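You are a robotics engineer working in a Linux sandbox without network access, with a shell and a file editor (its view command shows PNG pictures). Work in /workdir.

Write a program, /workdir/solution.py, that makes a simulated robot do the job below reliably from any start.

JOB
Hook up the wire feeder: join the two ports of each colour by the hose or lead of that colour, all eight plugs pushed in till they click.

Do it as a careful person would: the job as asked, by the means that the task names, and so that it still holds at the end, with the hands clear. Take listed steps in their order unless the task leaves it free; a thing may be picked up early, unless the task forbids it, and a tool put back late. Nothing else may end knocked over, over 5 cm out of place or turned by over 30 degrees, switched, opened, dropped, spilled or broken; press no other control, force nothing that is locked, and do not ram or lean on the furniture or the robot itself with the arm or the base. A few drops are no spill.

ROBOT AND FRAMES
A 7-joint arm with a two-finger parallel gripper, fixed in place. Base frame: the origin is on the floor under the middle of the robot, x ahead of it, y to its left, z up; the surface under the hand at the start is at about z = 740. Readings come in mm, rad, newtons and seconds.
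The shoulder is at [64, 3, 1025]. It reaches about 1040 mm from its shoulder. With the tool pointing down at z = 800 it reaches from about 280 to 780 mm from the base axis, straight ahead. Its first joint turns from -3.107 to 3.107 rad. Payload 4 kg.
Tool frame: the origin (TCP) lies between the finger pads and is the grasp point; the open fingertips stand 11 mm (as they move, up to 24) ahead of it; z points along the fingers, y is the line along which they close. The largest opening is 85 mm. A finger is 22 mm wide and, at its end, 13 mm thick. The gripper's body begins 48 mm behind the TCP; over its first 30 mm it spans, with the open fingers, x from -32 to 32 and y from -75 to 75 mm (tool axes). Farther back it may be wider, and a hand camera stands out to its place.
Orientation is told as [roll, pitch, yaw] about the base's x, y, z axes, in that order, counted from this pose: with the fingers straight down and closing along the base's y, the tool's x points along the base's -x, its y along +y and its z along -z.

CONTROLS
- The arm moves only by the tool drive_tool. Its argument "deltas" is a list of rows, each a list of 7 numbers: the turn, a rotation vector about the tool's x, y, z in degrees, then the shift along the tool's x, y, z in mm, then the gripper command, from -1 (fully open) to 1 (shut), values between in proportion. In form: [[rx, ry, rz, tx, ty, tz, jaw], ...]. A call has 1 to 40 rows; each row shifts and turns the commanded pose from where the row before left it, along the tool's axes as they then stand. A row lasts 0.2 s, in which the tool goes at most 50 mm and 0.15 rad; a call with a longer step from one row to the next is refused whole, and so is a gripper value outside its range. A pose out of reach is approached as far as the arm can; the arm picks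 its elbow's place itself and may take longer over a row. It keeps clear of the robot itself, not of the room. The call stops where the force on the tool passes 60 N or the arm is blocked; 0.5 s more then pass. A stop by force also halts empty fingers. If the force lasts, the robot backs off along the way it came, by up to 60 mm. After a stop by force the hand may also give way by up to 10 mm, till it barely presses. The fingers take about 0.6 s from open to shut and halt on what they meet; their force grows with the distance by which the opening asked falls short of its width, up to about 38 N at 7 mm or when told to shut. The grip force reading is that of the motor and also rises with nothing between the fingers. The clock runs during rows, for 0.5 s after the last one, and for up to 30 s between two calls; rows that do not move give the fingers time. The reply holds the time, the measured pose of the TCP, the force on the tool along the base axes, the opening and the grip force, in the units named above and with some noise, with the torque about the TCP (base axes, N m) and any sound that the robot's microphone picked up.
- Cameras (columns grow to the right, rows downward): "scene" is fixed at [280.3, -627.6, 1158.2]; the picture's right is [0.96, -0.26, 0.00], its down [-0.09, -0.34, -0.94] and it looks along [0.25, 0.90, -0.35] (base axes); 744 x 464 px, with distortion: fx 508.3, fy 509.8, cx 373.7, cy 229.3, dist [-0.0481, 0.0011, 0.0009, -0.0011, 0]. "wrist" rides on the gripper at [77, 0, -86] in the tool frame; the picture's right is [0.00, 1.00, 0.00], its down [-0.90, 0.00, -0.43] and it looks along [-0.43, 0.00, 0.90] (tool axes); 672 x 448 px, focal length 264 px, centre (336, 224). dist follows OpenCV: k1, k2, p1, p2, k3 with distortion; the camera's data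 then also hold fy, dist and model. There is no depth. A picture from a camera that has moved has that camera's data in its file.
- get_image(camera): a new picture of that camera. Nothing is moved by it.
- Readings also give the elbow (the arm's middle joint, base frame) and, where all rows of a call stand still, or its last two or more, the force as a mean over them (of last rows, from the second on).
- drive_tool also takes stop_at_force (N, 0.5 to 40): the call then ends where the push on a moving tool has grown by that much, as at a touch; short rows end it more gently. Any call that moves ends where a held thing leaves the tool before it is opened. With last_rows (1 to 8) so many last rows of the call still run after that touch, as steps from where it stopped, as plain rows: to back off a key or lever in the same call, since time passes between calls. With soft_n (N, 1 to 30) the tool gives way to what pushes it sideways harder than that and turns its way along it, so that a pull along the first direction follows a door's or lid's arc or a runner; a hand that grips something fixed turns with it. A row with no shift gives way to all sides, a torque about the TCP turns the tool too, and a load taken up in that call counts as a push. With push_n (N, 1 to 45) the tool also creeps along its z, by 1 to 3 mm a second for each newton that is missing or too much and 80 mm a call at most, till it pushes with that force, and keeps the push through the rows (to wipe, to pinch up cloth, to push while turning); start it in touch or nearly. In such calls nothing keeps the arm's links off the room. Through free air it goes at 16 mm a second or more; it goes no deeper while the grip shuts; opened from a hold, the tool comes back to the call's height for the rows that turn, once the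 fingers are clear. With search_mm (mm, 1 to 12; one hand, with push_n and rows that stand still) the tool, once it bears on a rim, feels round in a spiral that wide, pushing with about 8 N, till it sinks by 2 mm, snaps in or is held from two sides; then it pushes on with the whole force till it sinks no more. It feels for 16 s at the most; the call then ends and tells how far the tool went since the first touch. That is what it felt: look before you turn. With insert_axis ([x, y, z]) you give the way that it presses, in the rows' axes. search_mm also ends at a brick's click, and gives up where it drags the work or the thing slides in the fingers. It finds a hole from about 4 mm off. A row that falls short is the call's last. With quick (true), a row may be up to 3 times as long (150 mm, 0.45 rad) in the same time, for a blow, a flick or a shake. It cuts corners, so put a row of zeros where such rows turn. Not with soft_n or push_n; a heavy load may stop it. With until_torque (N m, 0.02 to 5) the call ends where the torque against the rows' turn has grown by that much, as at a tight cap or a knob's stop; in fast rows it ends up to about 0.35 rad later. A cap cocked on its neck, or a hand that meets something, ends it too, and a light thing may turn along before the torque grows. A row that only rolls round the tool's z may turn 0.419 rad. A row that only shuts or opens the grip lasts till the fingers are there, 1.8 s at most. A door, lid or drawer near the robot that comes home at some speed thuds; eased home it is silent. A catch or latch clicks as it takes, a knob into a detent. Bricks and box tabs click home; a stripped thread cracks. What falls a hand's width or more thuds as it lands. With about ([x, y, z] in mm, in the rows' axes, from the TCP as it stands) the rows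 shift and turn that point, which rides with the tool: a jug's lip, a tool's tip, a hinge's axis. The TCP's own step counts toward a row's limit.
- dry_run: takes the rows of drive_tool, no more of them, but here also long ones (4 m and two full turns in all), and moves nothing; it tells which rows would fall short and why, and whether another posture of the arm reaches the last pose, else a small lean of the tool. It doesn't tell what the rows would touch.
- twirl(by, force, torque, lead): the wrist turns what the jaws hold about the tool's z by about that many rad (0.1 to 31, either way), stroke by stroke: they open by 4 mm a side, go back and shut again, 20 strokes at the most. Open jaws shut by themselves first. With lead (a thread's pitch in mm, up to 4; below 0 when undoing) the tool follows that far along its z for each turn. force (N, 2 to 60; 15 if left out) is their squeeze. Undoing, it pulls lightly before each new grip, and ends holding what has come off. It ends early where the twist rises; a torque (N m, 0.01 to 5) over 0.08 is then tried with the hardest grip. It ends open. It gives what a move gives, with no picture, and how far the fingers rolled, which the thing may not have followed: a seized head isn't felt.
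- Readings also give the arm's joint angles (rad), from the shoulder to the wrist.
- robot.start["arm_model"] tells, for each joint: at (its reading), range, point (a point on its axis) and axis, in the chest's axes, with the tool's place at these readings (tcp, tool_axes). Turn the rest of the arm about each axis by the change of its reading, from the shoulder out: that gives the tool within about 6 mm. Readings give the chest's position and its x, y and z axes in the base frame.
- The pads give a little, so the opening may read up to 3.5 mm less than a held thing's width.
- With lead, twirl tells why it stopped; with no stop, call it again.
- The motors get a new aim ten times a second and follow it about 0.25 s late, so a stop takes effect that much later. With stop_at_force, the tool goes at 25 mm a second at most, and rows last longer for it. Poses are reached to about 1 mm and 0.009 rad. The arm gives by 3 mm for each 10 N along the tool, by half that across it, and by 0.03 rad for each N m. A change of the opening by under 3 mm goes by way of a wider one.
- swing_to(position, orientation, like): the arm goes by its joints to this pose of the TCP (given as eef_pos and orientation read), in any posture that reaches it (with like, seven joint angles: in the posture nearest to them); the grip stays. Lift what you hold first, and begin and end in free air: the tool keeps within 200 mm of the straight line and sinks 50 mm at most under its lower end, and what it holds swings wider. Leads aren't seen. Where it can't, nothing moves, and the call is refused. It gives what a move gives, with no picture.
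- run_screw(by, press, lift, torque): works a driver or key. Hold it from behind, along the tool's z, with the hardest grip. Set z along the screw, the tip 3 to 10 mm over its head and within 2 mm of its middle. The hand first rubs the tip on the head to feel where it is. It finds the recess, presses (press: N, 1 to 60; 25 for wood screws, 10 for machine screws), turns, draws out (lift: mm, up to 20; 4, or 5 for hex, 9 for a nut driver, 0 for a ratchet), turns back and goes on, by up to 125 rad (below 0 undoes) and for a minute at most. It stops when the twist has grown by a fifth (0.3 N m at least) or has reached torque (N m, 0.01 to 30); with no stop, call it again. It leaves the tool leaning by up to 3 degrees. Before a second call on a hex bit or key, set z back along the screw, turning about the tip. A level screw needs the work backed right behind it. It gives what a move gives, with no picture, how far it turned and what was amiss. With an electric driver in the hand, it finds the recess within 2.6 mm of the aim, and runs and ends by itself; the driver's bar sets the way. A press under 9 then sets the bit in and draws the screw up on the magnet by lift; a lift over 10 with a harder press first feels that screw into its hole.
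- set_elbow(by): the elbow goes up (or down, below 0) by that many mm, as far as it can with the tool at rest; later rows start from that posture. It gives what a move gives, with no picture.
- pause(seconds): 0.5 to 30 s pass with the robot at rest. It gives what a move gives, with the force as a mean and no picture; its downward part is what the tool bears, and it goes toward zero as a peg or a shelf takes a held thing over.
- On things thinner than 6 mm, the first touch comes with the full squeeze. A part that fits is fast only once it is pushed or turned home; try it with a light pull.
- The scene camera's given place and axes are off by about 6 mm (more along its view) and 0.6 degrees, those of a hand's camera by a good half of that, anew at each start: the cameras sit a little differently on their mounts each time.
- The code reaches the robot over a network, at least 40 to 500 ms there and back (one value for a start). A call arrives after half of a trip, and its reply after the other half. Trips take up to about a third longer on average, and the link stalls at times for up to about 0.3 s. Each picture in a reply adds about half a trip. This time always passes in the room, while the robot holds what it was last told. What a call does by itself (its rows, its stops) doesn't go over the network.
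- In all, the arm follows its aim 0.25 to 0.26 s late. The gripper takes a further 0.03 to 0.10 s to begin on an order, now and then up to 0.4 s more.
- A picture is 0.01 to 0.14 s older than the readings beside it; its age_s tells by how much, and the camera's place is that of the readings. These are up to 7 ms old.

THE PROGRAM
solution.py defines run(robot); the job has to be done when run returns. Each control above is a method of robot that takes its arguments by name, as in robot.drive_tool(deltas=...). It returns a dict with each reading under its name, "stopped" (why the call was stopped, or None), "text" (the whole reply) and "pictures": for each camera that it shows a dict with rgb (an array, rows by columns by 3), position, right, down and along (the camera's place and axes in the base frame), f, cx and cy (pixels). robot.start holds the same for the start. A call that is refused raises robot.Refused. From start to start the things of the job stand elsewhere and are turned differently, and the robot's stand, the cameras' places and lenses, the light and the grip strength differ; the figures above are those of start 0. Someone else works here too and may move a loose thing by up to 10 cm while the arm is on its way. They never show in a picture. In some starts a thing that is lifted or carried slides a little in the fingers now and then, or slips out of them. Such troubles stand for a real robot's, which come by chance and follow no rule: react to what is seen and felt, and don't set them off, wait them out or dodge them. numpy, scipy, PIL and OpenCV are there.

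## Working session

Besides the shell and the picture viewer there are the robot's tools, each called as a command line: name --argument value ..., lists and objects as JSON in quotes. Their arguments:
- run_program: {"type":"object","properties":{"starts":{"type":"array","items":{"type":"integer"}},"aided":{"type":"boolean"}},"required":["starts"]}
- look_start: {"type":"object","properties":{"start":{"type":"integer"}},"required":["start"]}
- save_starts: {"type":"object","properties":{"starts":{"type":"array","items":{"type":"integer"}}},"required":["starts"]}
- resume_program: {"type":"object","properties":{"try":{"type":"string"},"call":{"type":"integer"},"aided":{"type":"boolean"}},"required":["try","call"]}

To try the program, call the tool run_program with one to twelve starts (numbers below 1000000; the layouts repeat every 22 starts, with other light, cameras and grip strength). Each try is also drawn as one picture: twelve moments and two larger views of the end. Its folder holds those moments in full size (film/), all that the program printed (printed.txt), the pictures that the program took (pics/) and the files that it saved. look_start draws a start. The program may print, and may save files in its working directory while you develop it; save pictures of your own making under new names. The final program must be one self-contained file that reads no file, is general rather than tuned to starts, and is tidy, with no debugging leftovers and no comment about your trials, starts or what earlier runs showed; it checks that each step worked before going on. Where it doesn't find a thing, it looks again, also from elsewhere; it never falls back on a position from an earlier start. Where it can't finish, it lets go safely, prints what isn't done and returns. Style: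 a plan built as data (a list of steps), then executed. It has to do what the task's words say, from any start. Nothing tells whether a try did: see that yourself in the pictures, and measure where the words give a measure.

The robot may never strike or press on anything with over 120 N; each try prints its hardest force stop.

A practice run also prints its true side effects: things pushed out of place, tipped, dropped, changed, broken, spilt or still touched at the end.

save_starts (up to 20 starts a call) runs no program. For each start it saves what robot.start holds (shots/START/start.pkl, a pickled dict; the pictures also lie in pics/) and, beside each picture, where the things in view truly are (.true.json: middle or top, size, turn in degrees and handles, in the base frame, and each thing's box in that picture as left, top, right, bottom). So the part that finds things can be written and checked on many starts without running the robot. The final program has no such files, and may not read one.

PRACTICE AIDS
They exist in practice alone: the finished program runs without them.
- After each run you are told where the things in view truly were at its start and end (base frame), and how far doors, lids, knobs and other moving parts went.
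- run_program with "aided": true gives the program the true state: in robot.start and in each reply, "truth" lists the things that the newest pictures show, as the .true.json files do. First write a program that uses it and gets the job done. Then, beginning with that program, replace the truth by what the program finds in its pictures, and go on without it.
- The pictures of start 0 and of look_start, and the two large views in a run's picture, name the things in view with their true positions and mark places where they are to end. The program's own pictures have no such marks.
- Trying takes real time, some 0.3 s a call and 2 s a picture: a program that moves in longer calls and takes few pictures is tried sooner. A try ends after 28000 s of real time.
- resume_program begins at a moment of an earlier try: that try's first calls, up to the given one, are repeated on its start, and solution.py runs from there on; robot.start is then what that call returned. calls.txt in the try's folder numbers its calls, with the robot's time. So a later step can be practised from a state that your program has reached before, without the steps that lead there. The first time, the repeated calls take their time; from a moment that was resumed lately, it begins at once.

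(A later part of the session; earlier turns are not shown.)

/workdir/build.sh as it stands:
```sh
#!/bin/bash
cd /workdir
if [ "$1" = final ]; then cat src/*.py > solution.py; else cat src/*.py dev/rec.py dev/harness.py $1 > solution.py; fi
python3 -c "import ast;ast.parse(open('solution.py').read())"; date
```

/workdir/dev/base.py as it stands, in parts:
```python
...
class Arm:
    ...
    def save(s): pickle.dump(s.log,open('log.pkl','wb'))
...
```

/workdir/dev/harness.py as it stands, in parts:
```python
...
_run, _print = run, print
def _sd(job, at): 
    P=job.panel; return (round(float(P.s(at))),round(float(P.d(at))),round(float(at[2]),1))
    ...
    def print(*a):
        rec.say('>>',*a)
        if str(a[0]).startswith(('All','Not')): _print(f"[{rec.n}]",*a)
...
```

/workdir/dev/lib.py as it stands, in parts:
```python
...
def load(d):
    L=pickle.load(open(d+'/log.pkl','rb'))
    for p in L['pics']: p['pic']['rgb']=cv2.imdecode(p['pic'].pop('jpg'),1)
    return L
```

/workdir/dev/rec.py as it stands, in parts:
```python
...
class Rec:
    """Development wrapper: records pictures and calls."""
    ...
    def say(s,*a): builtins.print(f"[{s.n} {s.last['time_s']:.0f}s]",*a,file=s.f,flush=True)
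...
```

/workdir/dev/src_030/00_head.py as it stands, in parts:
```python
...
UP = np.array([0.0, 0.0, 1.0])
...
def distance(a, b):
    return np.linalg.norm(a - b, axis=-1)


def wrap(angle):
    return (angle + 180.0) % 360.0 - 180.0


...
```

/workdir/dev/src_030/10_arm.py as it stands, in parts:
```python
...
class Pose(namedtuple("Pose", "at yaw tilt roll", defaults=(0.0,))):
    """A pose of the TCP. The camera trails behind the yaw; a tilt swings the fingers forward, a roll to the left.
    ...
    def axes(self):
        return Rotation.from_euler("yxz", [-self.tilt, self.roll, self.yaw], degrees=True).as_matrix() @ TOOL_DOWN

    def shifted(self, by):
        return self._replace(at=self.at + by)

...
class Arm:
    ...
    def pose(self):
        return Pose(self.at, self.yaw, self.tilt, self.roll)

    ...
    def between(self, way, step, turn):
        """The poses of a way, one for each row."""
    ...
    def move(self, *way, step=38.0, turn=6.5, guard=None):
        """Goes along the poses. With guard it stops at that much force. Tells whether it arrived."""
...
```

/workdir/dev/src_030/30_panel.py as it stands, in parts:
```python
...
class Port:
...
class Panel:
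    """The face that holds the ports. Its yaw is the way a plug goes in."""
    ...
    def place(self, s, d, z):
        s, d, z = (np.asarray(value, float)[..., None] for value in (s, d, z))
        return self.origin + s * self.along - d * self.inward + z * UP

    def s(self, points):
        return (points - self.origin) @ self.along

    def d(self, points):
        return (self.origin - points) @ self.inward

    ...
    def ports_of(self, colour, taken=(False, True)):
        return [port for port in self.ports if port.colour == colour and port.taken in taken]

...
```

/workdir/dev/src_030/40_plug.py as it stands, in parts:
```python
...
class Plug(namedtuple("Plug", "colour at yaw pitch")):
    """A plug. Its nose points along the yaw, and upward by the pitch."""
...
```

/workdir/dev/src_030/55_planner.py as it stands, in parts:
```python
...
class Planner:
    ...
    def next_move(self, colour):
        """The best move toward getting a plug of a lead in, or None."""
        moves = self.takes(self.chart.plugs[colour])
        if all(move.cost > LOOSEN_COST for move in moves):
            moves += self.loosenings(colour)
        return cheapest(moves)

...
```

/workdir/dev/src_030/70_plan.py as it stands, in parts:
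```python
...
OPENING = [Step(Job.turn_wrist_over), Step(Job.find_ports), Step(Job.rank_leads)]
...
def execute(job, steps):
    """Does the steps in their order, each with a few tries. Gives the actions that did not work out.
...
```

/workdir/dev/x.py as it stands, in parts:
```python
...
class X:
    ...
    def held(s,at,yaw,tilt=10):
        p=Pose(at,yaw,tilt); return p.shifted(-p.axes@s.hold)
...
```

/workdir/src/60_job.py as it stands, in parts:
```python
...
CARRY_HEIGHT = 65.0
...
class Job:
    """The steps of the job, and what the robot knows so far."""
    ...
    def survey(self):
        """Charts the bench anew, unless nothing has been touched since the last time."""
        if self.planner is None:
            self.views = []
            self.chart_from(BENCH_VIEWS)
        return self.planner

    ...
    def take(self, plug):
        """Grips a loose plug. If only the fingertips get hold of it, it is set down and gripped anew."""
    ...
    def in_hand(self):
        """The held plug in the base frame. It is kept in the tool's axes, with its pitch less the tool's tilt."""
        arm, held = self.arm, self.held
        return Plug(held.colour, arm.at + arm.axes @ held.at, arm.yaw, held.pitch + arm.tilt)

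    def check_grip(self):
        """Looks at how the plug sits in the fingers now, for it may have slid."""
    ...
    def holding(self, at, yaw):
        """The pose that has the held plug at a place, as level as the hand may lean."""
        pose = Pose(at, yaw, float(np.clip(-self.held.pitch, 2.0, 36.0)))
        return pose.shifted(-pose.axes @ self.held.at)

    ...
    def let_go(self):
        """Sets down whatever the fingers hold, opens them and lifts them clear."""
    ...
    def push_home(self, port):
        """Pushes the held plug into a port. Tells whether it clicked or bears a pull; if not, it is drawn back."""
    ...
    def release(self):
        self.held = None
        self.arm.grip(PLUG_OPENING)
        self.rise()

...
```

```bash
cd /workdir && cat > dev/e12.py <<'EOF'

import pickle
def setup(robot,src):
    np.set_printoptions(precision=1,suppress=True,linewidth=200)
    rec=Rec(robot); job=Job(rec)
    job.mount=np.array(MOUNT); job.panel=Panel(PYAW,[Port(c,np.array(a)) for c,a in PORTS])
    return rec,job
def show(rec,job,cols='gy'):
    r=rec.get_image(camera='scene'); P=job.panel; arm=job.arm
    out=[(t['name'][0],round(float(P.s(np.array(t['centre'])))),round(float(P.d(np.array(t['centre'])))),round(t['centre'][2]),round(wrap(t['yaw']+90-P.yaw)),round(t['tilt']-90)) for t in r['truth'] if 'plug' in t['name'] and t['name'][0] in cols]
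    rec.say('TCP',_sd(job,arm.at),round(arm.yaw-P.yaw),out); _print(_sd(job,arm.at),round(arm.yaw-P.yaw),out)
def run(robot):
    rec,job=setup(robot,None); arm,panel=job.arm,job.panel
    arm.width=0.0; job.held=Plug('green',np.array([.6,0,16.5]),0.,-12.1)
    port=panel.ports_of('green')[1]
    try: body(rec,job,arm,panel,port)
    except Exception:
        import traceback; _print(traceback.format_exc())
    rec.save()
def body(rec,job,arm,panel,port):
    here=job.in_hand().at; height=panel.bench_z+CARRY_HEIGHT
    over=panel.place(panel.s(port.at),75,height)
    way=[arm.pose.shifted(12*UP),job.holding(panel.place(panel.s(here),max(panel.d(here),75),height),arm.yaw),
         job.holding(over-10*panel.inward,panel.yaw+np.clip(arm.yaw-panel.yaw,-65,65)),
         job.holding(over+10*panel.inward,panel.yaw),job.holding(port.at-55*panel.inward,panel.yaw)]
    poses=arm.between(way,5,3)
    show(rec,job)
    for i in range(4,len(poses)+4,5):
        arm.move(poses[min(i,len(poses)-1)],step=5,turn=3,guard=8); show(rec,job)
    for k in range(2): rec.pause(seconds=2); show(rec,job)
EOF
cat > dev/mkres.py <<'EOF'
import pickle,sys
L=pickle.load(open('runs/%s/log.pkl'%sys.argv[1],'rb'))
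print('\nMOUNT=%r\nPYAW=%r\nPORTS=%r'%(L['mount'].tolist(),float(L['yaw']),[(c,a.tolist()) for c,a in L['ports']]))
EOF
python3 dev/mkres.py 030_start216 > dev/res.py && ./build.sh "dev/res.py dev/e12.py"
```

```text
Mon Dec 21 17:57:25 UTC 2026
```

resume_program --try "030_start216" --call 203 --aided true

```text
start 216: the program ran to its end; ended at 437 s after 37 calls; force stops 0; side effects: none; picture: runs/031_start216/film.png
truly, at the start (base frame, mm): red water hose middle [627.0, 450.0, 744.0]; red hose plug middle [666.0, 607.0, 749.0], turned -12.0 degrees; red hose plug middle [597.0, 290.0, 749.0], turned 168.0 degrees; blue water hose middle [510.0, 472.0, 744.0]; blue hose plug middle [521.0, 665.0, 749.0], turned 2.0 degrees; blue hose plug middle [533.0, 280.0, 749.0], turned -178.0 degrees; green gas hose middle [575.0, -5.0, 744.0]; green hose plug middle [571.0, 157.0, 749.0], turned 3.0 degrees; green hose plug middle [588.0, -168.0, 749.0], turned -177.0 degrees; yellow control lead middle [444.0, -7.0, 744.0]; yellow plug middle [502.0, 178.0, 749.0], turned -13.0 degrees; yellow plug middle [418.0, -198.0, 749.0], turned 167.0 degrees
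truly, at the end (base frame, mm): red water hose middle [606.0, 672.0, 745.0]; red hose plug middle [691.0, 811.0, 749.0], turned -29.0 degrees; red hose plug middle [527.0, 529.0, 749.0], turned 148.0 degrees; blue water hose middle [510.0, 472.0, 744.0]; blue hose plug middle [520.0, 665.0, 749.0], turned 2.0 degrees; blue hose plug middle [532.0, 280.0, 749.0], turned -178.0 degrees; green gas hose middle [575.0, -5.0, 744.0]; green hose plug middle [571.0, 157.0, 749.0], turned 3.0 degrees; green hose plug middle [588.0, -168.0, 749.0], turned -177.0 degrees; yellow control lead middle [444.0, -7.0, 744.0]; yellow plug middle [502.0, 178.0, 749.0], turned -13.0 degrees; yellow plug middle [418.0, -198.0, 749.0], turned 167.0 degrees
1) 108 [('g', -42, 81, 749, 93, 0), ('g', -367, 64, 749, -87, 0), ('y', -21, 150, 749, 77, 0), ('y', -397, 234, 749, -103, 0)]
(93, 64, 807.2) 108 [('g', -42, 81, 749, 93, 0), ('g', -367, 64, 749, -87, 0), ('y', -21, 150, 749, 77, 0), ('y', -397, 234, 749, -103, 0)]
(88, 74, 821.4) 106 [('g', -42, 81, 749, 93, 0), ('g', -367, 64, 749, -87, 0), ('y', -21, 150, 749, 77, 0), ('y', -397, 234, 749, -103, 0)]
(64, 76, 822.3) 101 [('g', -42, 81, 749, 93, 0), ('g', -367, 64, 749, -87, 0), ('y', -21, 150, 749, 77, 0), ('y', -397, 234, 749, -103, 0)]
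(39, 79, 822.1) 95 [('g', -42, 81, 749, 93, 0), ('g', -367, 64, 749, -87, 0), ('y', -21, 150, 749, 77, 0), ('y', -397, 234, 749, -103, 0)]
(14, 79, 821.7) 89 [('g', -42, 81, 749, 93, 0), ('g', -367, 64, 749, -87, 0), ('y', -21, 150, 749, 77, 0), ('y', -397, 234, 749, -103, 0)]
(-11, 81, 821.5) 84 [('g', -42, 81, 749, 93, 0), ('g', -367, 64, 749, -87, 0), ('y', -21, 150, 749, 77, 0), ('y', -397, 234, 749, -103, 0)]
(-35, 82, 822.3) 78 [('g', -42, 81, 749, 93, 0), ('g', -367, 64, 749, -87, 0), ('y', -21, 150, 749, 77, 0), ('y', -397, 234, 749, -103, 0)]
(-59, 84, 822.6) 72 [('g', -42, 81, 749, 93, 0), ('g', -367, 64, 749, -87, 0), ('y', -21, 150, 749, 77, 0), ('y', -397, 234, 749, -103, 0)]
(-83, 86, 822.1) 66 [('g', -42, 81, 749, 93, 0), ('g', -367, 64, 749, -87, 0), ('y', -21, 150, 749, 77, 0), ('y', -397, 234, 749, -103, 0)]
(-88, 83, 821.9) 53 [('g', -42, 81, 749, 93, 0), ('g', -367, 64, 749, -87, 0), ('y', -21, 150, 749, 77, 0), ('y', -397, 234, 749, -103, 0)]
(-86, 79, 822.4) 39 [('g', -42, 81, 749, 93, 0), ('g', -367, 64, 749, -87, 0), ('y', -21, 150, 749, 77, 0), ('y', -397, 234, 749, -103, 0)]
(-86, 75, 822.0) 23 [('g', -42, 81, 749, 93, 0), ('g', -367, 64, 749, -87, 0), ('y', -21, 150, 749, 77, 0), ('y', -397, 234, 749, -103, 0)]
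(-86, 70, 821.3) 9 [('g', -42, 81, 749, 93, 0), ('g', -367, 64, 749, -87, 0), ('y', -21, 150, 749, 77, 0), ('y', -397, 234, 749, -103, 0)]
(-85, 64, 814.6) 0 [('g', -42, 81, 749, 93, 0), ('g', -367, 64, 749, -87, 0), ('y', -21, 150, 749, 77, 0), ('y', -397, 234, 749, -103, 0)]
(-86, 57, 796.9) 0 [('g', -42, 81, 749, 93, 0), ('g', -367, 64, 749, -87, 0), ('y', -21, 150, 749, 77, 0), ('y', -397, 234, 749, -103, 0)]
(-86, 57, 796.9) 0 [('g', -42, 81, 749, 93, 0), ('g', -367, 64, 749, -87, 0), ('y', -21, 150, 749, 77, 0), ('y', -397, 234, 749, -103, 0)]
(-86, 57, 796.9) 0 [('g', -42, 81, 749, 93, 0), ('g', -367, 64, 749, -87, 0), ('y', -21, 150, 749, 77, 0), ('y', -397, 234, 749, -103, 0)]
```

```bash
cd /workdir && cat > dev/t21.py <<'EOF'
import re,glob,numpy as np,sys
def parse(l):
    return {c:eval(v) for c,v in re.findall(r"([rgby])(\[.*?\])",l.split('->',1)[1])}
rows=[]
for f in sorted(glob.glob('runs/02[5-9]_start*/log.txt')+glob.glob('runs/03*_start*/log.txt')):
    prev=None; mv=None; n=-1; bad=False
    for l in open(f):
        if not l.startswith('['): continue
        if '>>' in l and 'RESCUE' not in l: bad=True
        if 'chart_from ->' in l:
            cur=parse(l); n+=1
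            if prev and mv and mv[0]=='plug_in' and len(prev.get(mv[1][0],[]))==2 and not bad:
                c=mv[1][0]; at=mv[2][1]; port=mv[2][3]
                p,t=sorted(prev[c],key=lambda q:abs(q[0]-at[0]))
                side=np.sign(t[0]-p[0]); push=(port[0]-p[0])*side
                end=cur.get(c) or None
                e=(round((end[0][0]-port[0])*side),end[0][1]) if end else None
                rows.append((c,f[5:-8],int(f[5:-8].split('start')[1])%22,n,int(push),p[1],t[1],p[2],e))
            prev=cur; mv=None; bad=False
        m=re.search(r"\] (plug_in|shift|rake) (\(.*\))",l)
        if m:
            a=eval(m[2]); mv=(m[1],a[0] if m[1]!='rake' else '?',a)
for c in sys.argv[1]:
    R=sorted([r for r in rows if r[0]==c],key=lambda r:(r[2],r[4]))
    print(c,len(R))
    for lay in sorted({r[2] for r in R}):
        print(' L%d'%lay,' | '.join(f"push{r[4]} d{r[5]}/{r[6]} -> {r[8]}".replace(', ',',') for r in R if r[2]==lay))
EOF
python3 dev/t21.py gr
```

```text
g 69
 L0 push83 d167/98 -> (217,180) | push147 d98/167 -> (193,222)
 L1 push2 d98/13 -> (229,75) | push2 d97/14 -> (228,60)
 L2 push12 d88/112 -> (216,206) | push229 d12/26 -> (216,83) | push229 d13/26 -> None | push229 d128/22 -> (216,89) | push230 d12/26 -> None
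 L3 push11 d80/15 -> (219,175) | push11 d80/15 -> (213,181)
 L4 push140 d204/102 -> (224,144) | push146 d197/104 -> (225,160)
 L5 push28 d68/27 -> (210,211) | push28 d69/28 -> (200,209) | push29 d68/27 -> (199,217) | push29 d69/27 -> (196,223) | push29 d69/27 -> (209,214) | push29 d68/27 -> (196,223)
 L6 push-23 d90/-26 -> (236,154) | push243 d-15/31 -> (232,71) | push258 d-20/36 -> (225,131)
 L7 push248 d82/39 -> (200,231) | push248 d82/39 -> (211,203) | push249 d82/38 -> (210,191)
 L8 push46 d161/160 -> None | push46 d161/161 -> None
 L9 push-74 d78/8 -> None | push-51 d80/11 -> (220,162) | push260 d11/44 -> (211,191) | push260 d11/43 -> (218,73)
 L10 push14 d56/55 -> (218,167) | push14 d55/55 -> (211,185)
 L11 push43 d70/21 -> (238,132) | push43 d70/21 -> (210,167) | push43 d70/22 -> (236,154) | push44 d70/21 -> (212,188) | push44 d70/21 -> (239,133) | push44 d70/20 -> (222,156) | push44 d70/21 -> (238,135)
 L12 push131 d165/224 -> None | push133 d166/226 -> (137,287) | push135 d172/223 -> None
 L13 push33 d157/91 -> (224,145) | push45 d82/88 -> (247,130)
 L14 push34 d179/62 -> None | push35 d178/62 -> None
 L15 push-205 d42/62 -> (230,137) | push-19 d73/71 -> (231,124) | push-16 d61/71 -> (226,120) | push244 d68/35 -> (229,128) | push245 d68/34 -> (225,169)
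 L16 push23 d69/46 -> (173,249) | push23 d69/46 -> (186,235) | push24 d70/46 -> (183,241) | push24 d70/46 -> (182,245)
 L17 push116 d171/128 -> None | push117 d179/114 -> (165,263)
 L18 push18 d81/62 -> (200,218) | push30 d99/66 -> (212,213) | push37 d80/63 -> None
 L19 push160 d169/198 -> (167,257) | push161 d169/199 -> (166,257) | push162 d169/198 -> None
 L20 push130 d105/162 -> (199,200) | push131 d104/162 -> (187,225)
 L21 push-41 d119/16 -> (216,189) | push3 d167/23 -> (219,175) | push47 d66/25 -> (211,185)
r 68
 L0 push135 d64/12 -> (232,121) | push137 d65/12 -> (231,141)
 L1 push129 d171/107 -> (189,230) | push129 d170/107 -> (181,242)
 L2 push-75 d55/86 -> (222,167) | push228 d75/33 -> (216,177) | push228 d76/33 -> (213,181) | push229 d76/33 -> (206,192) | push229 d75/32 -> (215,179)
 L3 push114 d62/33 -> (219,130) | push114 d62/34 -> (219,139)
 L4 push80 d76/112 -> (212,213) | push80 d76/111 -> (218,192)
 L5 push49 d80/56 -> (219,164) | push49 d81/56 -> (222,158) | push49 d80/56 -> (218,167) | push49 d80/57 -> (221,159) | push49 d80/56 -> (221,153) | push50 d80/56 -> (220,155)
 L6 push60 d111/219 -> (209,205) | push154 d208/98 -> (206,198) | push157 d212/104 -> (216,207)
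 L7 push-7 d64/-13 -> (219,167) | push-7 d64/-15 -> (216,179) | push-6 d63/-14 -> (210,200)
 L8 push60 d77/-11 -> (205,204) | push62 d76/-11 -> (199,213)
 L9 push-206 d63/67 -> (216,191) | push242 d78/63 -> (208,215) | push242 d78/63 -> (212,195) | push243 d78/63 -> (206,201)
 L10 push61 d81/61 -> (218,161) | push61 d81/61 -> (219,160)
 L11 push-20 d47/-36 -> (218,146) | push-20 d47/-36 -> (221,141) | push-20 d46/-36 -> (222,133) | push-19 d48/-34 -> (221,140) | push-19 d47/-36 -> (220,136) | push-19 d47/-35 -> (215,143) | push-18 d47/-36 -> (219,137)
 L12 push113 d100/39 -> (225,106) | push113 d102/39 -> (224,107) | push114 d112/40 -> (227,109)
 L13 push247 d82/49 -> (224,66) | push248 d83/50 -> (206,187)
 L14 push68 d81/42 -> (217,174) | push69 d81/42 -> (214,183)
 L15 push37 d204/187 -> (196,228) | push39 d109/82 -> (218,80) | push149 d56/34 -> (214,60) | push149 d56/34 -> (214,68) | push150 d48/88 -> (232,108)
 L16 push50 d54/77 -> (192,230) | push51 d54/76 -> (200,223) | push184 d75/53 -> (225,135) | push184 d76/53 -> (228,161)
 L17 push240 d9/27 -> (220,105) | push242 d8/26 -> (219,112)
 L18 push240 d-14/53 -> (211,77) | push241 d-14/53 -> (211,61)
 L19 push47 d77/84 -> None | push47 d76/84 -> None | push48 d76/84 -> None
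 L20 push186 d209/159 -> None | push187 d218/248 -> None
 L21 push16 d55/-21 -> (220,165) | push212 d-20/55 -> (216,44) | push214 d-21/55 -> (207,72)
```

```bash
cd /workdir && cat > dev/e13.py <<'EOF'

def tail_of(rec,job,colour):
    r=rec.get_image(camera='scene'); P=job.panel
    T=[t for t in r['truth'] if 'plug' in t['name'] and t['name'].startswith(colour)]
    T=[t for t in T if distance(np.array(t['centre']),job.in_hand().at)>40]
    if not T: return None
    t=T[0]; c=np.array(t['centre'])
    return (round(float(P.s(c))),round(float(P.d(c))),round(c[2]),round(wrap(t['yaw']+90-P.yaw)),round(t['tilt']-90))
def base_way(job,port):
    arm,panel=job.arm,job.panel
    here=job.in_hand().at; height=panel.bench_z+CARRY_HEIGHT
    over=panel.place(panel.s(port.at),75,height)
    return [arm.pose.shifted(12*UP),job.holding(panel.place(panel.s(here),max(panel.d(here),75),height),arm.yaw),
         job.holding(over-10*panel.inward,panel.yaw+np.clip(arm.yaw-panel.yaw,-65,65)),
         job.holding(over+10*panel.inward,panel.yaw),job.holding(port.at-55*panel.inward,panel.yaw)]
def trace(rec,job,colour,way,every=6):
    arm=job.arm; poses=arm.between(way,5,3)
    for i in range(0,len(poses),every):
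        arm.move(*poses[i:i+every],step=5.5,turn=3.3,guard=8)
        rec.say('T',_sd(job,job.in_hand().at),round(arm.yaw-job.panel.yaw),tail_of(rec,job,colour))
def run(robot):
    np.set_printoptions(precision=1,suppress=True,linewidth=200)
    rec=Rec(robot); job=Job(rec)
    try:
        for step in OPENING: execute(job,[step])
        for colour in ('green','red'):
            move=job.survey().next_move(colour)
            if not move or move.action!='plug_in': rec.say('T skip',colour); continue
            plug,port=move.arguments
            job.take(plug); rec.say('T',colour,_sd(job,plug.at),'port',_sd(job,port.at),tail_of(rec,job,colour))
            trace(rec,job,colour,base_way(job,port))
            job.check_grip(); job.push_home(port); port.taken=True; rec.say('T in',tail_of(rec,job,colour)); job.release()
    except Exception:
        import traceback; rec.say('T',traceback.format_exc())
    rec.save()
EOF
./build.sh dev/e13.py
```

```text
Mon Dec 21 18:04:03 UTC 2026
```

run_program --starts '[216,19,14,5]' --aided true

```text
start 216: the program ran to its end; ended at 206 s after 126 calls; force stops 0; side effects: none; picture: runs/032_start216/film.png
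truly, at the start (base frame, mm): red water hose middle [627.0, 450.0, 744.0]; red hose plug middle [666.0, 607.0, 749.0], turned -12.0 degrees; red hose plug middle [597.0, 290.0, 749.0], turned 168.0 degrees; blue water hose middle [510.0, 472.0, 744.0]; blue hose plug middle [521.0, 665.0, 749.0], turned 2.0 degrees; blue hose plug middle [533.0, 280.0, 749.0], turned -178.0 degrees; green gas hose middle [575.0, -5.0, 744.0]; green hose plug middle [571.0, 157.0, 749.0], turned 3.0 degrees; green hose plug middle [588.0, -168.0, 749.0], turned -177.0 degrees; yellow control lead middle [444.0, -7.0, 744.0]; yellow plug middle [502.0, 178.0, 749.0], turned -13.0 degrees; yellow plug middle [418.0, -198.0, 749.0], turned 167.0 degrees
truly, at the end (base frame, mm): red water hose middle [518.0, 290.0, 756.0]; red hose plug middle [637.0, 365.0, 779.0], turned -90.0 degrees; red hose plug middle [468.0, 144.0, 749.0], turned 170.0 degrees; blue water hose middle [510.0, 472.0, 744.0]; blue hose plug middle [521.0, 665.0, 749.0], turned 2.0 degrees; blue hose plug middle [533.0, 280.0, 749.0], turned -178.0 degrees; green gas hose middle [512.0, 39.0, 756.0]; green hose plug middle [637.0, 113.0, 780.0], turned -90.0 degrees; green hose plug middle [444.0, -102.0, 749.0], turned 162.0 degrees; yellow control lead middle [431.0, -3.0, 744.0]; yellow plug middle [455.0, 190.0, 749.0], turned 2.0 degrees; yellow plug middle [414.0, -197.0, 749.0], turned 167.0 degrees

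start 19: the program ran to its end; ended at 189 s after 123 calls; force stops 0; side effects: none; picture: runs/032_start19/film.png
truly, at the start (base frame, mm): red water hose middle [334.0, 397.0, 744.0]; red hose plug middle [219.0, 512.0, 749.0], turned 46.0 degrees; red hose plug middle [455.0, 289.0, 749.0], turned -134.0 degrees; blue water hose middle [395.0, 101.0, 744.0]; blue hose plug middle [289.0, 263.0, 749.0], turned 42.0 degrees; blue hose plug middle [512.0, -55.0, 749.0], turned -150.0 degrees; green gas hose middle [451.0, 125.0, 744.0]; green hose plug middle [357.0, 257.0, 749.0], turned 35.0 degrees; green hose plug middle [561.0, 6.0, 749.0], turned -138.0 degrees; yellow control lead middle [633.0, 74.0, 744.0]; yellow plug middle [504.0, 219.0, 749.0], turned 46.0 degrees; yellow plug middle [783.0, -47.0, 749.0], turned -134.0 degrees
truly, at the end (base frame, mm): red water hose middle [324.0, 295.0, 764.0]; red hose plug middle [166.0, 276.0, 749.0], turned 92.0 degrees; red hose plug middle [460.0, 371.0, 780.0], turned -45.0 degrees; blue water hose middle [391.0, 102.0, 744.0]; blue hose plug middle [299.0, 273.0, 749.0], turned 30.0 degrees; blue hose plug middle [508.0, -51.0, 749.0], turned -150.0 degrees; green gas hose middle [521.0, 109.0, 759.0]; green hose plug middle [583.0, 248.0, 780.0], turned -45.0 degrees; green hose plug middle [531.0, -49.0, 749.0], turned -171.0 degrees; yellow control lead middle [633.0, 74.0, 744.0]; yellow plug middle [504.0, 219.0, 749.0], turned 46.0 degrees; yellow plug middle [783.0, -47.0, 749.0], turned -134.0 degrees

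start 14: the program ran to its end; ended at 201 s after 115 calls; force stops 0; side effects: none; picture: runs/032_start14/film.png
truly, at the start (base frame, mm): red water hose middle [586.0, 373.0, 744.0]; red hose plug middle [611.0, 534.0, 749.0], turned -7.0 degrees; red hose plug middle [570.0, 211.0, 749.0], turned 173.0 degrees; blue water hose middle [474.0, 468.0, 744.0]; blue hose plug middle [502.0, 659.0, 749.0], turned -4.0 degrees; blue hose plug middle [478.0, 275.0, 749.0], turned 176.0 degrees; green gas hose middle [527.0, 0.0, 744.0]; green hose plug middle [470.0, 153.0, 749.0], turned 22.0 degrees; green hose plug middle [592.0, -149.0, 749.0], turned -158.0 degrees; yellow control lead middle [601.0, -63.0, 744.0]; yellow plug middle [626.0, 128.0, 749.0], turned -3.0 degrees; yellow plug middle [607.0, -257.0, 749.0], turned 177.0 degrees
truly, at the end (base frame, mm): red water hose middle [517.0, 368.0, 759.0]; red hose plug middle [470.0, 515.0, 749.0], turned -4.0 degrees; red hose plug middle [638.0, 287.0, 780.0], turned -91.0 degrees; blue water hose middle [468.0, 467.0, 744.0]; blue hose plug middle [500.0, 657.0, 749.0], turned -9.0 degrees; blue hose plug middle [477.0, 275.0, 749.0], turned 176.0 degrees; green gas hose middle [524.0, 32.0, 757.0]; green hose plug middle [637.0, 113.0, 780.0], turned -90.0 degrees; green hose plug middle [488.0, -118.0, 749.0], turned 179.0 degrees; yellow control lead middle [601.0, -63.0, 744.0]; yellow plug middle [626.0, 128.0, 749.0], turned -3.0 degrees; yellow plug middle [607.0, -257.0, 749.0], turned 177.0 degrees

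start 5: the program ran to its end; ended at 226 s after 113 calls; force stops 0; side effects: none; picture: runs/032_start5/film.png
truly, at the start (base frame, mm): red water hose middle [579.0, 393.0, 744.0]; red hose plug middle [597.0, 554.0, 749.0], turned -4.0 degrees; red hose plug middle [571.0, 230.0, 749.0], turned 176.0 degrees; blue water hose middle [424.0, 337.0, 744.0]; blue hose plug middle [478.0, 522.0, 749.0], turned -11.0 degrees; blue hose plug middle [402.0, 145.0, 749.0], turned 169.0 degrees; green gas hose middle [600.0, -13.0, 744.0]; green hose plug middle [583.0, 149.0, 749.0], turned 8.0 degrees; green hose plug middle [626.0, -173.0, 749.0], turned -172.0 degrees; yellow control lead middle [449.0, 35.0, 744.0]; yellow plug middle [514.0, 217.0, 749.0], turned -15.0 degrees; yellow plug middle [416.0, -155.0, 749.0], turned 165.0 degrees
truly, at the end (base frame, mm): red water hose middle [526.0, 366.0, 756.0]; red hose plug middle [502.0, 516.0, 749.0], turned -2.0 degrees; red hose plug middle [637.0, 287.0, 780.0], turned -91.0 degrees; blue water hose middle [403.0, 315.0, 744.0]; blue hose plug middle [476.0, 488.0, 749.0], turned -26.0 degrees; blue hose plug middle [402.0, 127.0, 749.0], turned 179.0 degrees; green gas hose middle [507.0, 44.0, 757.0]; green hose plug middle [637.0, 113.0, 780.0], turned -90.0 degrees; green hose plug middle [429.0, -92.0, 749.0], turned 159.0 degrees; yellow control lead middle [443.0, 36.0, 744.0]; yellow plug middle [514.0, 217.0, 749.0], turned -15.0 degrees; yellow plug middle [399.0, -153.0, 749.0], turned 164.0 degrees
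```

```bash
cd /workdir && for s in 216 19 14 5; do echo == $s; grep '\] T' runs/032_start$s/log.txt | sed 's/^\[[0-9]* //; s/, /,/g; s/\.[0-9])/)/g' | cut -c1-100; done
```

```text
== 216
74s] T green (-50,80,749) port (-86,0,780) (-367,64,749,-87,0)
76s] T (-49,81,776) 93 (-366,64,749,-87,0)
79s] T (-48,80,805) 93 (-360,65,749,-87,0)
81s] T (-69,84,804) 76 (-377,75,749,-78,-1)
84s] T (-85,83,805) 59 (-367,214,749,-111,-1)
86s] T (-86,76,805) 41 (-357,212,749,-108,0)
88s] T (-85,72,806) 24 (-343,209,749,-102,0)
91s] T (-86,66,805) 6 (-324,209,749,-101,0)
93s] T (-87,59,789) 0 (-324,208,749,-102,0)
95s] T (-85,55,781) 0 (-324,208,749,-102,0)
106s] T in (-302,206,749,-108,0)
152s] T red (407,-14,749) port (166,0,780) (46,39,749,-76,0)
155s] T (367,70,775) 77 (49,37,749,-76,0)
157s] T (366,75,805) 77 (56,33,749,-74,0)
160s] T (336,76,805) 76 (36,25,749,-59,0)
162s] T (306,80,806) 74 (9,27,749,-58,0)
164s] T (276,79,805) 72 (-20,30,749,-58,0)
167s] T (246,81,805) 70 (-45,34,749,-54,0)
169s] T (216,83,805) 68 (-81,43,749,-60,0)
172s] T (187,84,805) 66 (-106,45,749,-56,0)
174s] T (167,82,805) 59 (-130,67,749,-62,0)
177s] T (167,77,806) 41 (-116,86,749,-66,0)
179s] T (166,72,805) 23 (-105,105,749,-74,0)
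182s] T (167,67,806) 6 (-74,177,749,-83,0)
184s] T (165,58,788) 0 (-67,180,749,-84,0)
186s] T (165,55,780) 0 (-67,180,749,-83,0)
200s] T in (-55,184,749,-100,0)
== 19
74s] T green (74,169,749) port (-86,0,780) (-242,201,749,-93,0)
77s] T (75,169,776) 80 (-241,199,749,-94,0)
79s] T (75,169,806) 80 (-235,198,749,-94,0)
82s] T (49,156,805) 78 (-257,199,749,-90,0)
84s] T (23,142,805) 75 (-281,201,749,-94,0)
86s] T (-3,129,805) 73 (-302,210,749,-98,0)
88s] T (-30,115,806) 70 (-327,210,749,-108,0)
91s] T (-56,100,806) 68 (-348,210,749,-110,0)
93s] T (-81,87,806) 66 (-368,211,749,-113,0)
96s] T (-85,80,805) 50 (-366,197,749,-101,0)
98s] T (-86,74,806) 33 (-349,203,749,-97,0)
100s] T (-85,69,805) 15 (-293,270,749,-109,0)
103s] T (-85,64,801) 0 (-283,275,749,-119,-1)
105s] T (-86,55,781) 0 (-276,270,749,-117,0)
117s] T in (-259,261,749,-126,0)
151s] T red (41,76,749) port (88,0,780) (359,84,749,91,0)
153s] T (40,76,775) -89 (358,84,749,92,0)
156s] T (41,76,806) -89 (353,83,749,93,0)
158s] T (69,81,805) -74 (376,59,749,81,0)
160s] T (88,83,804) -59 (372,47,749,61,0)
163s] T (88,78,806) -41 (360,84,749,60,0)
165s] T (88,72,806) -24 (313,268,749,113,0)
167s] T (88,67,804) -6 (281,287,749,117,-1)
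170s] T (88,59,789) 0 (270,290,749,123,-1)
171s] T (89,54,781) 0 (267,290,749,124,-1)
183s] T in (229,289,749,137,-1)
== 14
84s] T green (-53,180,750) port (-86,0,781) (-348,60,749,-68,0)
86s] T (-52,181,776) 111 (-348,60,749,-69,0)
89s] T (-51,179,806) 111 (-341,63,749,-67,-1)
92s] T (-61,151,806) 98 (-355,60,749,-64,0)
95s] T (-72,124,806) 84 (-355,60,749,-63,0)
98s] T (-83,96,805) 70 (-355,60,749,-63,0)
100s] T (-85,82,806) 53 (-355,60,749,-64,0)
103s] T (-85,76,807) 35 (-355,60,749,-63,0)
106s] T (-86,70,805) 18 (-355,60,749,-64,0)
108s] T (-85,65,805) 0 None
111s] T (-85,55,780) 0 None
121s] T in None
158s] T red (20,81,750) port (88,0,781) (335,42,749,83,0)
161s] T (18,81,776) -97 (335,42,749,84,0)
164s] T (17,80,806) -97 (328,41,749,85,0)
166s] T (46,82,806) -84 (349,23,749,75,-1)
169s] T (75,84,804) -71 (342,-17,749,51,0)
172s] T (88,82,806) -56 (380,152,749,87,0)
174s] T (88,76,806) -39 (367,158,749,85,0)
177s] T (89,71,805) -21 (367,158,749,86,-1)
180s] T (88,66,806) -3 (319,183,749,83,0)
182s] T (90,56,784) 0 (316,183,749,84,0)
184s] T (89,55,780) 0 (316,183,749,85,0)
194s] T in (316,183,749,86,0)
== 5
95s] T green (-57,68,749) port (-86,0,780) (-373,27,749,-82,0)
98s] T (-56,74,775) 97 (-371,27,749,-82,0)
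101s] T (-56,74,804) 97 (-364,27,749,-83,0)
104s] T (-73,81,804) 80 (-349,223,749,-125,0)
107s] T (-86,84,806) 62 (-363,226,749,-117,-1)
110s] T (-86,77,804) 45 (-352,233,749,-109,0)
113s] T (-85,73,805) 27 (-336,228,749,-104,0)
116s] T (-86,68,804) 9 (-316,231,749,-102,0)
120s] T (-86,62,791) 0 (-304,229,749,-100,0)
122s] T (-86,55,778) 0 (-304,229,749,-100,0)
136s] T in (-292,223,749,-111,0)
177s] T red (39,80,749) port (88,0,780) (355,55,749,86,0)
180s] T (37,78,773) -94 (354,55,749,87,0)
184s] T (37,80,804) -94 (348,55,749,87,0)
187s] T (64,82,804) -78 (364,35,749,71,0)
190s] T (89,85,805) -62 (385,170,749,98,0)
193s] T (89,78,805) -45 (372,162,749,88,-1)
196s] T (88,72,804) -27 (362,158,749,89,-2)
199s] T (87,69,805) -9 (340,151,749,83,-1)
202s] T (88,60,792) 0 (331,149,749,82,0)
205s] T (88,54,779) 0 (331,149,749,82,0)
219s] T in (316,150,749,88,0)
```

```bash
cd /workdir && cat > dev/e14.py <<'EOF'

import random
def tail_of(rec,job,colour):
    r=rec.get_image(camera='scene'); P=job.panel; rec.pics.pop()
    T=[t for t in r['truth'] if 'plug' in t['name'] and t['name'].startswith(colour)]
    T=[t for t in T if distance(np.array(t['centre']),job.in_hand().at)>40]
    if not T: return None
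    t=T[0]; c=np.array(t['centre'])
    return (round(float(P.s(c))),round(float(P.d(c))),round(c[2]),round(wrap(t['yaw']+90-P.yaw)),round(t['tilt']-90))
# waypoints: (toward tail from port, d, height, yaw magnitude, nose-up)
VARIANTS={
 'base':[(0,85,65,65,0),(0,65,65,0,0)],
 'low':[(0,70,44,65,0),(0,50,42,0,0)],
 'over':[(90,85,65,85,0),(0,65,65,0,0)],
 'overlow':[(90,70,44,85,0),(0,50,42,0,0)],
 'noseup':[(0,85,50,65,15),(0,60,50,0,15)],
 'under':[(-90,85,65,85,0),(0,65,65,0,0)],
 'underlow':[(-90,70,44,85,0),(0,50,42,0,0)],
}
ROUNDS_=3
def run(robot):
    np.set_printoptions(precision=1,suppress=True,linewidth=200)
    rec=Rec(robot); job=Job(rec); arm=job.arm
    try:
        for step in OPENING: execute(job,[step])
        P=job.panel
        for colour in ('green','red'):
            move=job.survey().next_move(colour)
            if not move or move.action!='plug_in': rec.say('T skip',colour); continue
            plug,port=move.arguments
            job.take(plug); t=tail_of(rec,job,colour); sp=P.s(port.at)
            sg=np.sign(wrap(arm.yaw-P.yaw)); side=-sg
            rec.say('T',colour,_sd(job,plug.at),'port',_sd(job,port.at),t)
            def at(x,d,h,y,up=0):
                p=Pose(P.place(sp+side*x,d,P.bench_z+h),P.yaw+sg*y,float(np.clip(-job.held.pitch,2,36))+up)
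                return p.shifted(-p.axes@job.held.at)
            arm.move(arm.pose.shifted(12*UP),step=5)
            arm.move(arm.pose.shifted(50*UP-max(0,90-P.d(arm.at))*P.inward),step=15)
            for r in range(ROUNDS_):
                names=list(VARIANTS); random.shuffle(names); d0=(80,110,70)[r%3]; x0=(-40,-40,-100)[r%3]
                for name in names:
                    V=VARIANTS[name]
                    arm.move(at(0,110,120,85),step=20)
                    arm.move(at(130,d0+10,300,90),step=20); rec.pause(seconds=1.5)
                    arm.move(at(110,d0,230,90),at(40,d0,110,90),at(-20+min(x0,V[0][0])+40,d0,40,90),at(min(x0,V[0][0]),d0,25,90),step=12)
                    t0=tail_of(rec,job,colour)
                    way=[at(min(x0,V[0][0]),max(d0,75),V[0][2],90)]+[at(*v) for v in V]+[at(0,min(55,V[-1][1]),40,0)]
                    ok=arm.move(*way,step=5,turn=3,guard=8); rec.pause(seconds=1)
                    t=tail_of(rec,job,colour)
                    rec.say('V',colour,name,r,ok,t0,t and (round(side*(t[0]-sp)),t[1],t[2]),'w',arm.opening)
                    arm.move(at(0,80,70,20),step=15)
                    if not arm.holds: break
                if not arm.holds: break
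            if arm.holds:
                arm.move(at(0,110,120,85),at(130,90,300,90),at(40,90,110,90),at(-20,90,25,90),step=15)
            job.let_go()
    except Exception:
        import traceback; rec.say('T',traceback.format_exc())
EOF
./build.sh dev/e14.py
```

```text
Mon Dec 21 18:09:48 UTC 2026
```

run_program --starts '[216,19,14,8,20,12]' --aided true

```text
start 216: the program ran to its end; ended at 782 s after 259 calls; force stops 0; side effects: hu yellow lead b on the floor; picture: runs/033_start216/film.png
truly, at the start (base frame, mm): red water hose middle [627.0, 450.0, 744.0]; red hose plug middle [666.0, 607.0, 749.0], turned -12.0 degrees; red hose plug middle [597.0, 290.0, 749.0], turned 168.0 degrees; blue water hose middle [510.0, 472.0, 744.0]; blue hose plug middle [521.0, 665.0, 749.0], turned 2.0 degrees; blue hose plug middle [533.0, 280.0, 749.0], turned -178.0 degrees; green gas hose middle [575.0, -5.0, 744.0]; green hose plug middle [571.0, 157.0, 749.0], turned 3.0 degrees; green hose plug middle [588.0, -168.0, 749.0], turned -177.0 degrees; yellow control lead middle [444.0, -7.0, 744.0]; yellow plug middle [502.0, 178.0, 749.0], turned -13.0 degrees; yellow plug middle [418.0, -198.0, 749.0], turned 167.0 degrees
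truly, at the end (base frame, mm): red water hose middle [627.0, 450.0, 744.0]; red hose plug middle [666.0, 607.0, 749.0], turned -12.0 degrees; red hose plug middle [597.0, 290.0, 749.0], turned 168.0 degrees; blue water hose middle [510.0, 472.0, 744.0]; blue hose plug middle [521.0, 665.0, 749.0], turned 2.0 degrees; blue hose plug middle [533.0, 280.0, 749.0], turned -178.0 degrees; green gas hose middle [598.0, -17.0, 744.0]; green hose plug middle [563.0, 140.0, 749.0], turned 7.0 degrees; green hose plug middle [667.0, -164.0, 749.0], turned -153.0 degrees; yellow plug middle [136.0, 123.0, 55.0], turned -37.0 degrees

start 19: the program ran to its end; ended at 1154 s after 469 calls; force stops 0; side effects: none; picture: runs/033_start19/film.png
truly, at the start (base frame, mm): red water hose middle [334.0, 397.0, 744.0]; red hose plug middle [219.0, 512.0, 749.0], turned 46.0 degrees; red hose plug middle [455.0, 289.0, 749.0], turned -134.0 degrees; blue water hose middle [395.0, 101.0, 744.0]; blue hose plug middle [289.0, 263.0, 749.0], turned 42.0 degrees; blue hose plug middle [512.0, -55.0, 749.0], turned -150.0 degrees; green gas hose middle [451.0, 125.0, 744.0]; green hose plug middle [357.0, 257.0, 749.0], turned 35.0 degrees; green hose plug middle [561.0, 6.0, 749.0], turned -138.0 degrees; yellow control lead middle [633.0, 74.0, 744.0]; yellow plug middle [504.0, 219.0, 749.0], turned 46.0 degrees; yellow plug middle [783.0, -47.0, 749.0], turned -134.0 degrees
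truly, at the end (base frame, mm): red water hose middle [226.0, 188.0, 689.0]; red hose plug middle [200.0, 158.0, 540.0], turned -8.0 degrees; red hose plug middle [295.0, 282.0, 751.0], turned 142.0 degrees; blue water hose middle [385.0, 92.0, 745.0]; blue hose plug middle [247.0, 230.0, 749.0], turned 51.0 degrees; blue hose plug middle [518.0, -51.0, 749.0], turned -145.0 degrees; green gas hose middle [624.0, 97.0, 744.0]; green hose plug middle [511.0, 212.0, 749.0], turned 46.0 degrees; green hose plug middle [685.0, -42.0, 749.0], turned 177.0 degrees; yellow control lead middle [665.0, -23.0, 744.0]; yellow plug middle [550.0, 133.0, 749.0], turned 41.0 degrees; yellow plug middle [804.0, -157.0, 749.0], turned -139.0 degrees

start 14: the program ran to its end; ended at 817 s after 262 calls; force stops 0; side effects: none; picture: runs/033_start14/film.png
truly, at the start (base frame, mm): red water hose middle [586.0, 373.0, 744.0]; red hose plug middle [611.0, 534.0, 749.0], turned -7.0 degrees; red hose plug middle [570.0, 211.0, 749.0], turned 173.0 degrees; blue water hose middle [474.0, 468.0, 744.0]; blue hose plug middle [502.0, 659.0, 749.0], turned -4.0 degrees; blue hose plug middle [478.0, 275.0, 749.0], turned 176.0 degrees; green gas hose middle [527.0, 0.0, 744.0]; green hose plug middle [470.0, 153.0, 749.0], turned 22.0 degrees; green hose plug middle [592.0, -149.0, 749.0], turned -158.0 degrees; yellow control lead middle [601.0, -63.0, 744.0]; yellow plug middle [626.0, 128.0, 749.0], turned -3.0 degrees; yellow plug middle [607.0, -257.0, 749.0], turned 177.0 degrees
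truly, at the end (base frame, mm): red water hose middle [646.0, 651.0, 744.0]; red hose plug middle [679.0, 810.0, 749.0], turned -10.0 degrees; red hose plug middle [620.0, 490.0, 749.0], turned 169.0 degrees; blue water hose middle [474.0, 468.0, 744.0]; blue hose plug middle [502.0, 659.0, 749.0], turned -4.0 degrees; blue hose plug middle [478.0, 275.0, 749.0], turned 176.0 degrees; green gas hose middle [559.0, -24.0, 744.0]; green hose plug middle [562.0, 138.0, 749.0], turned 0.0 degrees; green hose plug middle [567.0, -187.0, 749.0], turned -178.0 degrees; yellow control lead middle [601.0, -63.0, 744.0]; yellow plug middle [626.0, 128.0, 749.0], turned -3.0 degrees; yellow plug middle [607.0, -257.0, 749.0], turned 177.0 degrees

start 8: the program ran to its end; ended at 761 s after 262 calls; force stops 0; side effects: none; picture: runs/033_start8/film.png
truly, at the start (base frame, mm): red water hose middle [614.0, 376.0, 744.0]; red hose plug middle [664.0, 531.0, 749.0], turned -16.0 degrees; red hose plug middle [573.0, 219.0, 749.0], turned 164.0 degrees; blue water hose middle [401.0, 331.0, 744.0]; blue hose plug middle [425.0, 523.0, 749.0], turned -2.0 degrees; blue hose plug middle [410.0, 138.0, 749.0], turned 178.0 degrees; green gas hose middle [486.0, 4.0, 744.0]; green hose plug middle [491.0, 166.0, 749.0], turned 0.0 degrees; green hose plug middle [491.0, -159.0, 749.0], turned 180.0 degrees; yellow control lead middle [620.0, -15.0, 744.0]; yellow plug middle [623.0, 178.0, 749.0], turned 4.0 degrees; yellow plug middle [649.0, -206.0, 749.0], turned -176.0 degrees
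truly, at the end (base frame, mm): red water hose middle [722.0, 665.0, 744.0]; red hose plug middle [659.0, 515.0, 749.0], turned 155.0 degrees; blue water hose middle [401.0, 331.0, 744.0]; blue hose plug middle [425.0, 523.0, 749.0], turned -2.0 degrees; blue hose plug middle [410.0, 138.0, 749.0], turned 178.0 degrees; green gas hose middle [576.0, -22.0, 744.0]; green hose plug middle [562.0, 138.0, 749.0], turned 1.0 degrees; green hose plug middle [619.0, -179.0, 749.0], turned -164.0 degrees; yellow control lead middle [626.0, -21.0, 744.0]; yellow plug middle [621.0, 173.0, 749.0], turned 5.0 degrees; yellow plug middle [659.0, -212.0, 749.0], turned -175.0 degrees

start 20: the program ran to its end; ended at 1253 s after 495 calls; force stops 0; side effects: none; picture: runs/033_start20/film.png
truly, at the start (base frame, mm): red water hose middle [436.0, 331.0, 744.0]; red hose plug middle [474.0, 489.0, 749.0], turned -12.0 degrees; red hose plug middle [407.0, 171.0, 749.0], turned 168.0 degrees; blue water hose middle [543.0, 443.0, 744.0]; blue hose plug middle [584.0, 632.0, 749.0], turned -7.0 degrees; blue hose plug middle [534.0, 250.0, 749.0], turned 173.0 degrees; green gas hose middle [464.0, 111.0, 744.0]; green hose plug middle [439.0, 271.0, 749.0], turned 11.0 degrees; green hose plug middle [499.0, -48.0, 749.0], turned -169.0 degrees; yellow control lead middle [521.0, 54.0, 744.0]; yellow plug middle [487.0, 244.0, 749.0], turned 15.0 degrees; yellow plug middle [587.0, -128.0, 749.0], turned -165.0 degrees
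truly, at the end (base frame, mm): red water hose middle [505.0, 592.0, 744.0]; red hose plug middle [519.0, 753.0, 749.0], turned -3.0 degrees; red hose plug middle [507.0, 429.0, 749.0], turned -179.0 degrees; blue water hose middle [542.0, 451.0, 744.0]; blue hose plug middle [586.0, 639.0, 749.0], turned -9.0 degrees; blue hose plug middle [536.0, 259.0, 749.0], turned 177.0 degrees; green gas hose middle [509.0, 193.0, 744.0]; green hose plug middle [434.0, 337.0, 749.0], turned 31.0 degrees; green hose plug middle [586.0, 50.0, 749.0], turned -153.0 degrees; yellow control lead middle [498.0, 108.0, 744.0]; yellow plug middle [423.0, 286.0, 749.0], turned 25.0 degrees; yellow plug middle [603.0, -54.0, 749.0], turned -152.0 degrees

start 12: the program ran to its end; ended at 1350 s after 441 calls; force stops 0; side effects: none; picture: runs/033_start12/film.png
truly, at the start (base frame, mm): red water hose middle [584.0, 327.0, 744.0]; red hose plug middle [564.0, 488.0, 749.0], turned 9.0 degrees; red hose plug middle [614.0, 167.0, 749.0], turned -171.0 degrees; blue water hose middle [637.0, 523.0, 744.0]; blue hose plug middle [684.0, 711.0, 749.0], turned -9.0 degrees; blue hose plug middle [622.0, 331.0, 749.0], turned 171.0 degrees; green gas hose middle [453.0, 92.0, 744.0]; green hose plug middle [488.0, 251.0, 749.0], turned -11.0 degrees; green hose plug middle [426.0, -68.0, 749.0], turned 169.0 degrees; yellow control lead middle [538.0, -92.0, 744.0]; yellow plug middle [539.0, 101.0, 749.0], turned 5.0 degrees; yellow plug middle [570.0, -283.0, 749.0], turned -175.0 degrees
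truly, at the end (base frame, mm): red water hose middle [540.0, 149.0, 744.0]; red hose plug middle [561.0, 310.0, 749.0], turned -9.0 degrees; blue water hose middle [637.0, 523.0, 744.0]; blue hose plug middle [684.0, 711.0, 749.0], turned -9.0 degrees; blue hose plug middle [622.0, 331.0, 749.0], turned 171.0 degrees; green gas hose middle [486.0, -28.0, 744.0]; green hose plug middle [398.0, 109.0, 749.0], turned 31.0 degrees; yellow control lead middle [482.0, -209.0, 744.0]; yellow plug middle [452.0, -21.0, 749.0], turned 8.0 degrees; yellow plug middle [564.0, -381.0, 749.0], turned -158.0 degrees
```

```bash
cd /workdir && cat > dev/t22.py <<'EOF'
import re,glob,sys,numpy as np,collections
tot=collections.defaultdict(list)
for f in sorted(glob.glob('runs/%s_start*/log.txt'%sys.argv[1])):
    R=collections.defaultdict(list)
    for l in open(f):
        m=re.search(r'\] V (\w+) (\w+) (\d+) (\w+) (None|\(.*?\)) (None|\(.*?\)) w',l)
        if m:
            t0,t=eval(m[5]),eval(m[6]); d=t[1] if t else 330
            R[m[1],m[2]].append(f"{t0[1] if t0 else '?'}>{d if t else '-'}{'' if m[4]=='True' else '!'}")
            if t0 and t0[1]<200: tot[m[2]].append(d)
        elif '] T' in l: print(f[5:-8],l.strip()[:100])
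    for c in ('green','red'):
        print('  ',c,' | '.join(f"{n} {' '.join(v)}" for (cc,n),v in sorted(R.items()) if cc==c))
for n,v in sorted(tot.items()): v=np.array(v); print(n,len(v),'median',np.median(v),'p80',np.percentile(v,80),'>260',(v>260).sum(),'>290',(v>290).sum())
EOF
python3 dev/t22.py 033
```

```text
033_start12 [36 72s] T green (46, 165, 748.7) port (-86, 0, 779.7) (-267, 227, 749, -101, 0)
033_start12 [270 802s] T red (283, 87, 748.7) port (166, 0, 779.7) None
   green base 88>115 138>135 97>171 | low 80>- 132>124 112>135 | noseup 81>- 115>126 106>122 | over 97>- 133>137 91>177 | overlow 86>113 ?>121 ?>132 | under 81>- 113>103 ?>- | underlow 90>- 117>- ?>-
   red base 92>113 133>169 | low ?>- 126>150 | noseup 85>- 136>131 | over 93>124 120>140 110>92! | overlow 98>129 153>203 106>225 | under ?>- 144>152 | underlow ?>- 145>130 103>-
033_start14 [39 83s] T green (-53, 179, 749.7) port (-86, 0, 780.7) (-348, 60, 749, -68, 0)
033_start14 [262 816s] T skip red
   green base 101>322 141>322 94>287 | low 107>285 146>242 94>259 | noseup 101>258 139>263 ?>260 | over 105>322 140>322 81>322 | overlow 99>248 128>231 83>228 | under 117>212 136>- 83>- | underlow 99>- 153>- 84>-
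   red 
033_start19 [36 70s] T green (75, 169, 749.8) port (-86, 0, 780.8) (-241, 200, 749, -93, 0)
033_start19 [270 784s] T red (294, 69, 749.8) port (88, 0, 780.8) (612, 63, 749, 89, 0)
   green base 84>99 99>122 48>147 | low 82>111 93>117 60>150 | noseup 68>94 92>101 53>133 | over 78>97 117>147 45>147 | overlow 75>101 111>161 46>150 | under 69>92 99>106 48>142 | underlow 74>79 116>130 75>141
   red base 132>329 333>333! 333>333! | low 69>120 334>334! 333>333! | noseup 133>230 334>333! 334>333! | over 95>259 336>335! 333>333! | overlow 123>241 336>335! 333>333! | under 333>333! 334>334! 333>333! | underlow 123>141 336>335! 333>333!
033_start20 [37 71s] T green (-289, 104, 749.3) port (-159, 0, 780.3) (23, 163, 749, 101, 0)
033_start20 [262 521s] T red (-63, 217, 749.3) port (88, 0, 780.3) (246, 135, 749, 74, 0)
   green base 102>136 157>157! 160>160! | low 101>124 160>160! 156>156! | noseup 105>106 145>131 155>155! | over 100>149 153>153! 158>158! | overlow 106>117 154>154! 157>157! | under 98>126 155>155! 159>159! | underlow 89>100 157>156! 157>156!
   red base 81>300 141>175 96>196 | low 111>150 168>176 109>130 | noseup 169>188 178>182 150>142 | over 163>327 162>211 151>241 | overlow 126>158 130>176 170>251 | under 178>167 123>114 134>108 | underlow 157>166 127>126 120>99
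033_start216 [36 73s] T green (-49, 80, 749.7) port (-86, 0, 780.7) (-367, 64, 749, -87, 0)
033_start216 [259 781s] T skip red
   green base 99>250 136>253 89>253 | low 60>241 148>172 94>126 | noseup 124>225 110>128 90>108 | over 81>246 142>210 52>256 | overlow 96>242 140>213 94>189 | under 81>121 127>251 90>185 | underlow 93>86 138>142 93>87
   red 
033_start8 [39 74s] T green (-40, 161, 749.8) port (-86, 0, 780.8) (-358, 161, 749, -90, 0)
033_start8 [262 761s] T skip red
   green base 85>322 125>321 94>326 | low 105>323 129>322 56>274 | noseup 125>277 124>267 76>321 | over 95>321 107>322 74>322 | overlow 38>324 132>322 76>253 | under 69>323 106>143 99>196 | underlow 87>333 141>326 62>143
   red 
base 24 median 185.5 p80 321.4 >260 8 >290 7
low 23 median 156.0 p80 268.0 >260 5 >290 3
noseup 23 median 155.0 p80 265.4 >260 6 >290 3
over 25 median 211.0 p80 322.0 >260 8 >290 8
overlow 23 median 203.0 p80 245.60000000000002 >260 2 >290 2
under 21 median 155.0 p80 251.0 >260 4 >290 4
underlow 23 median 143.0 p80 330.0 >260 8 >290 8
```

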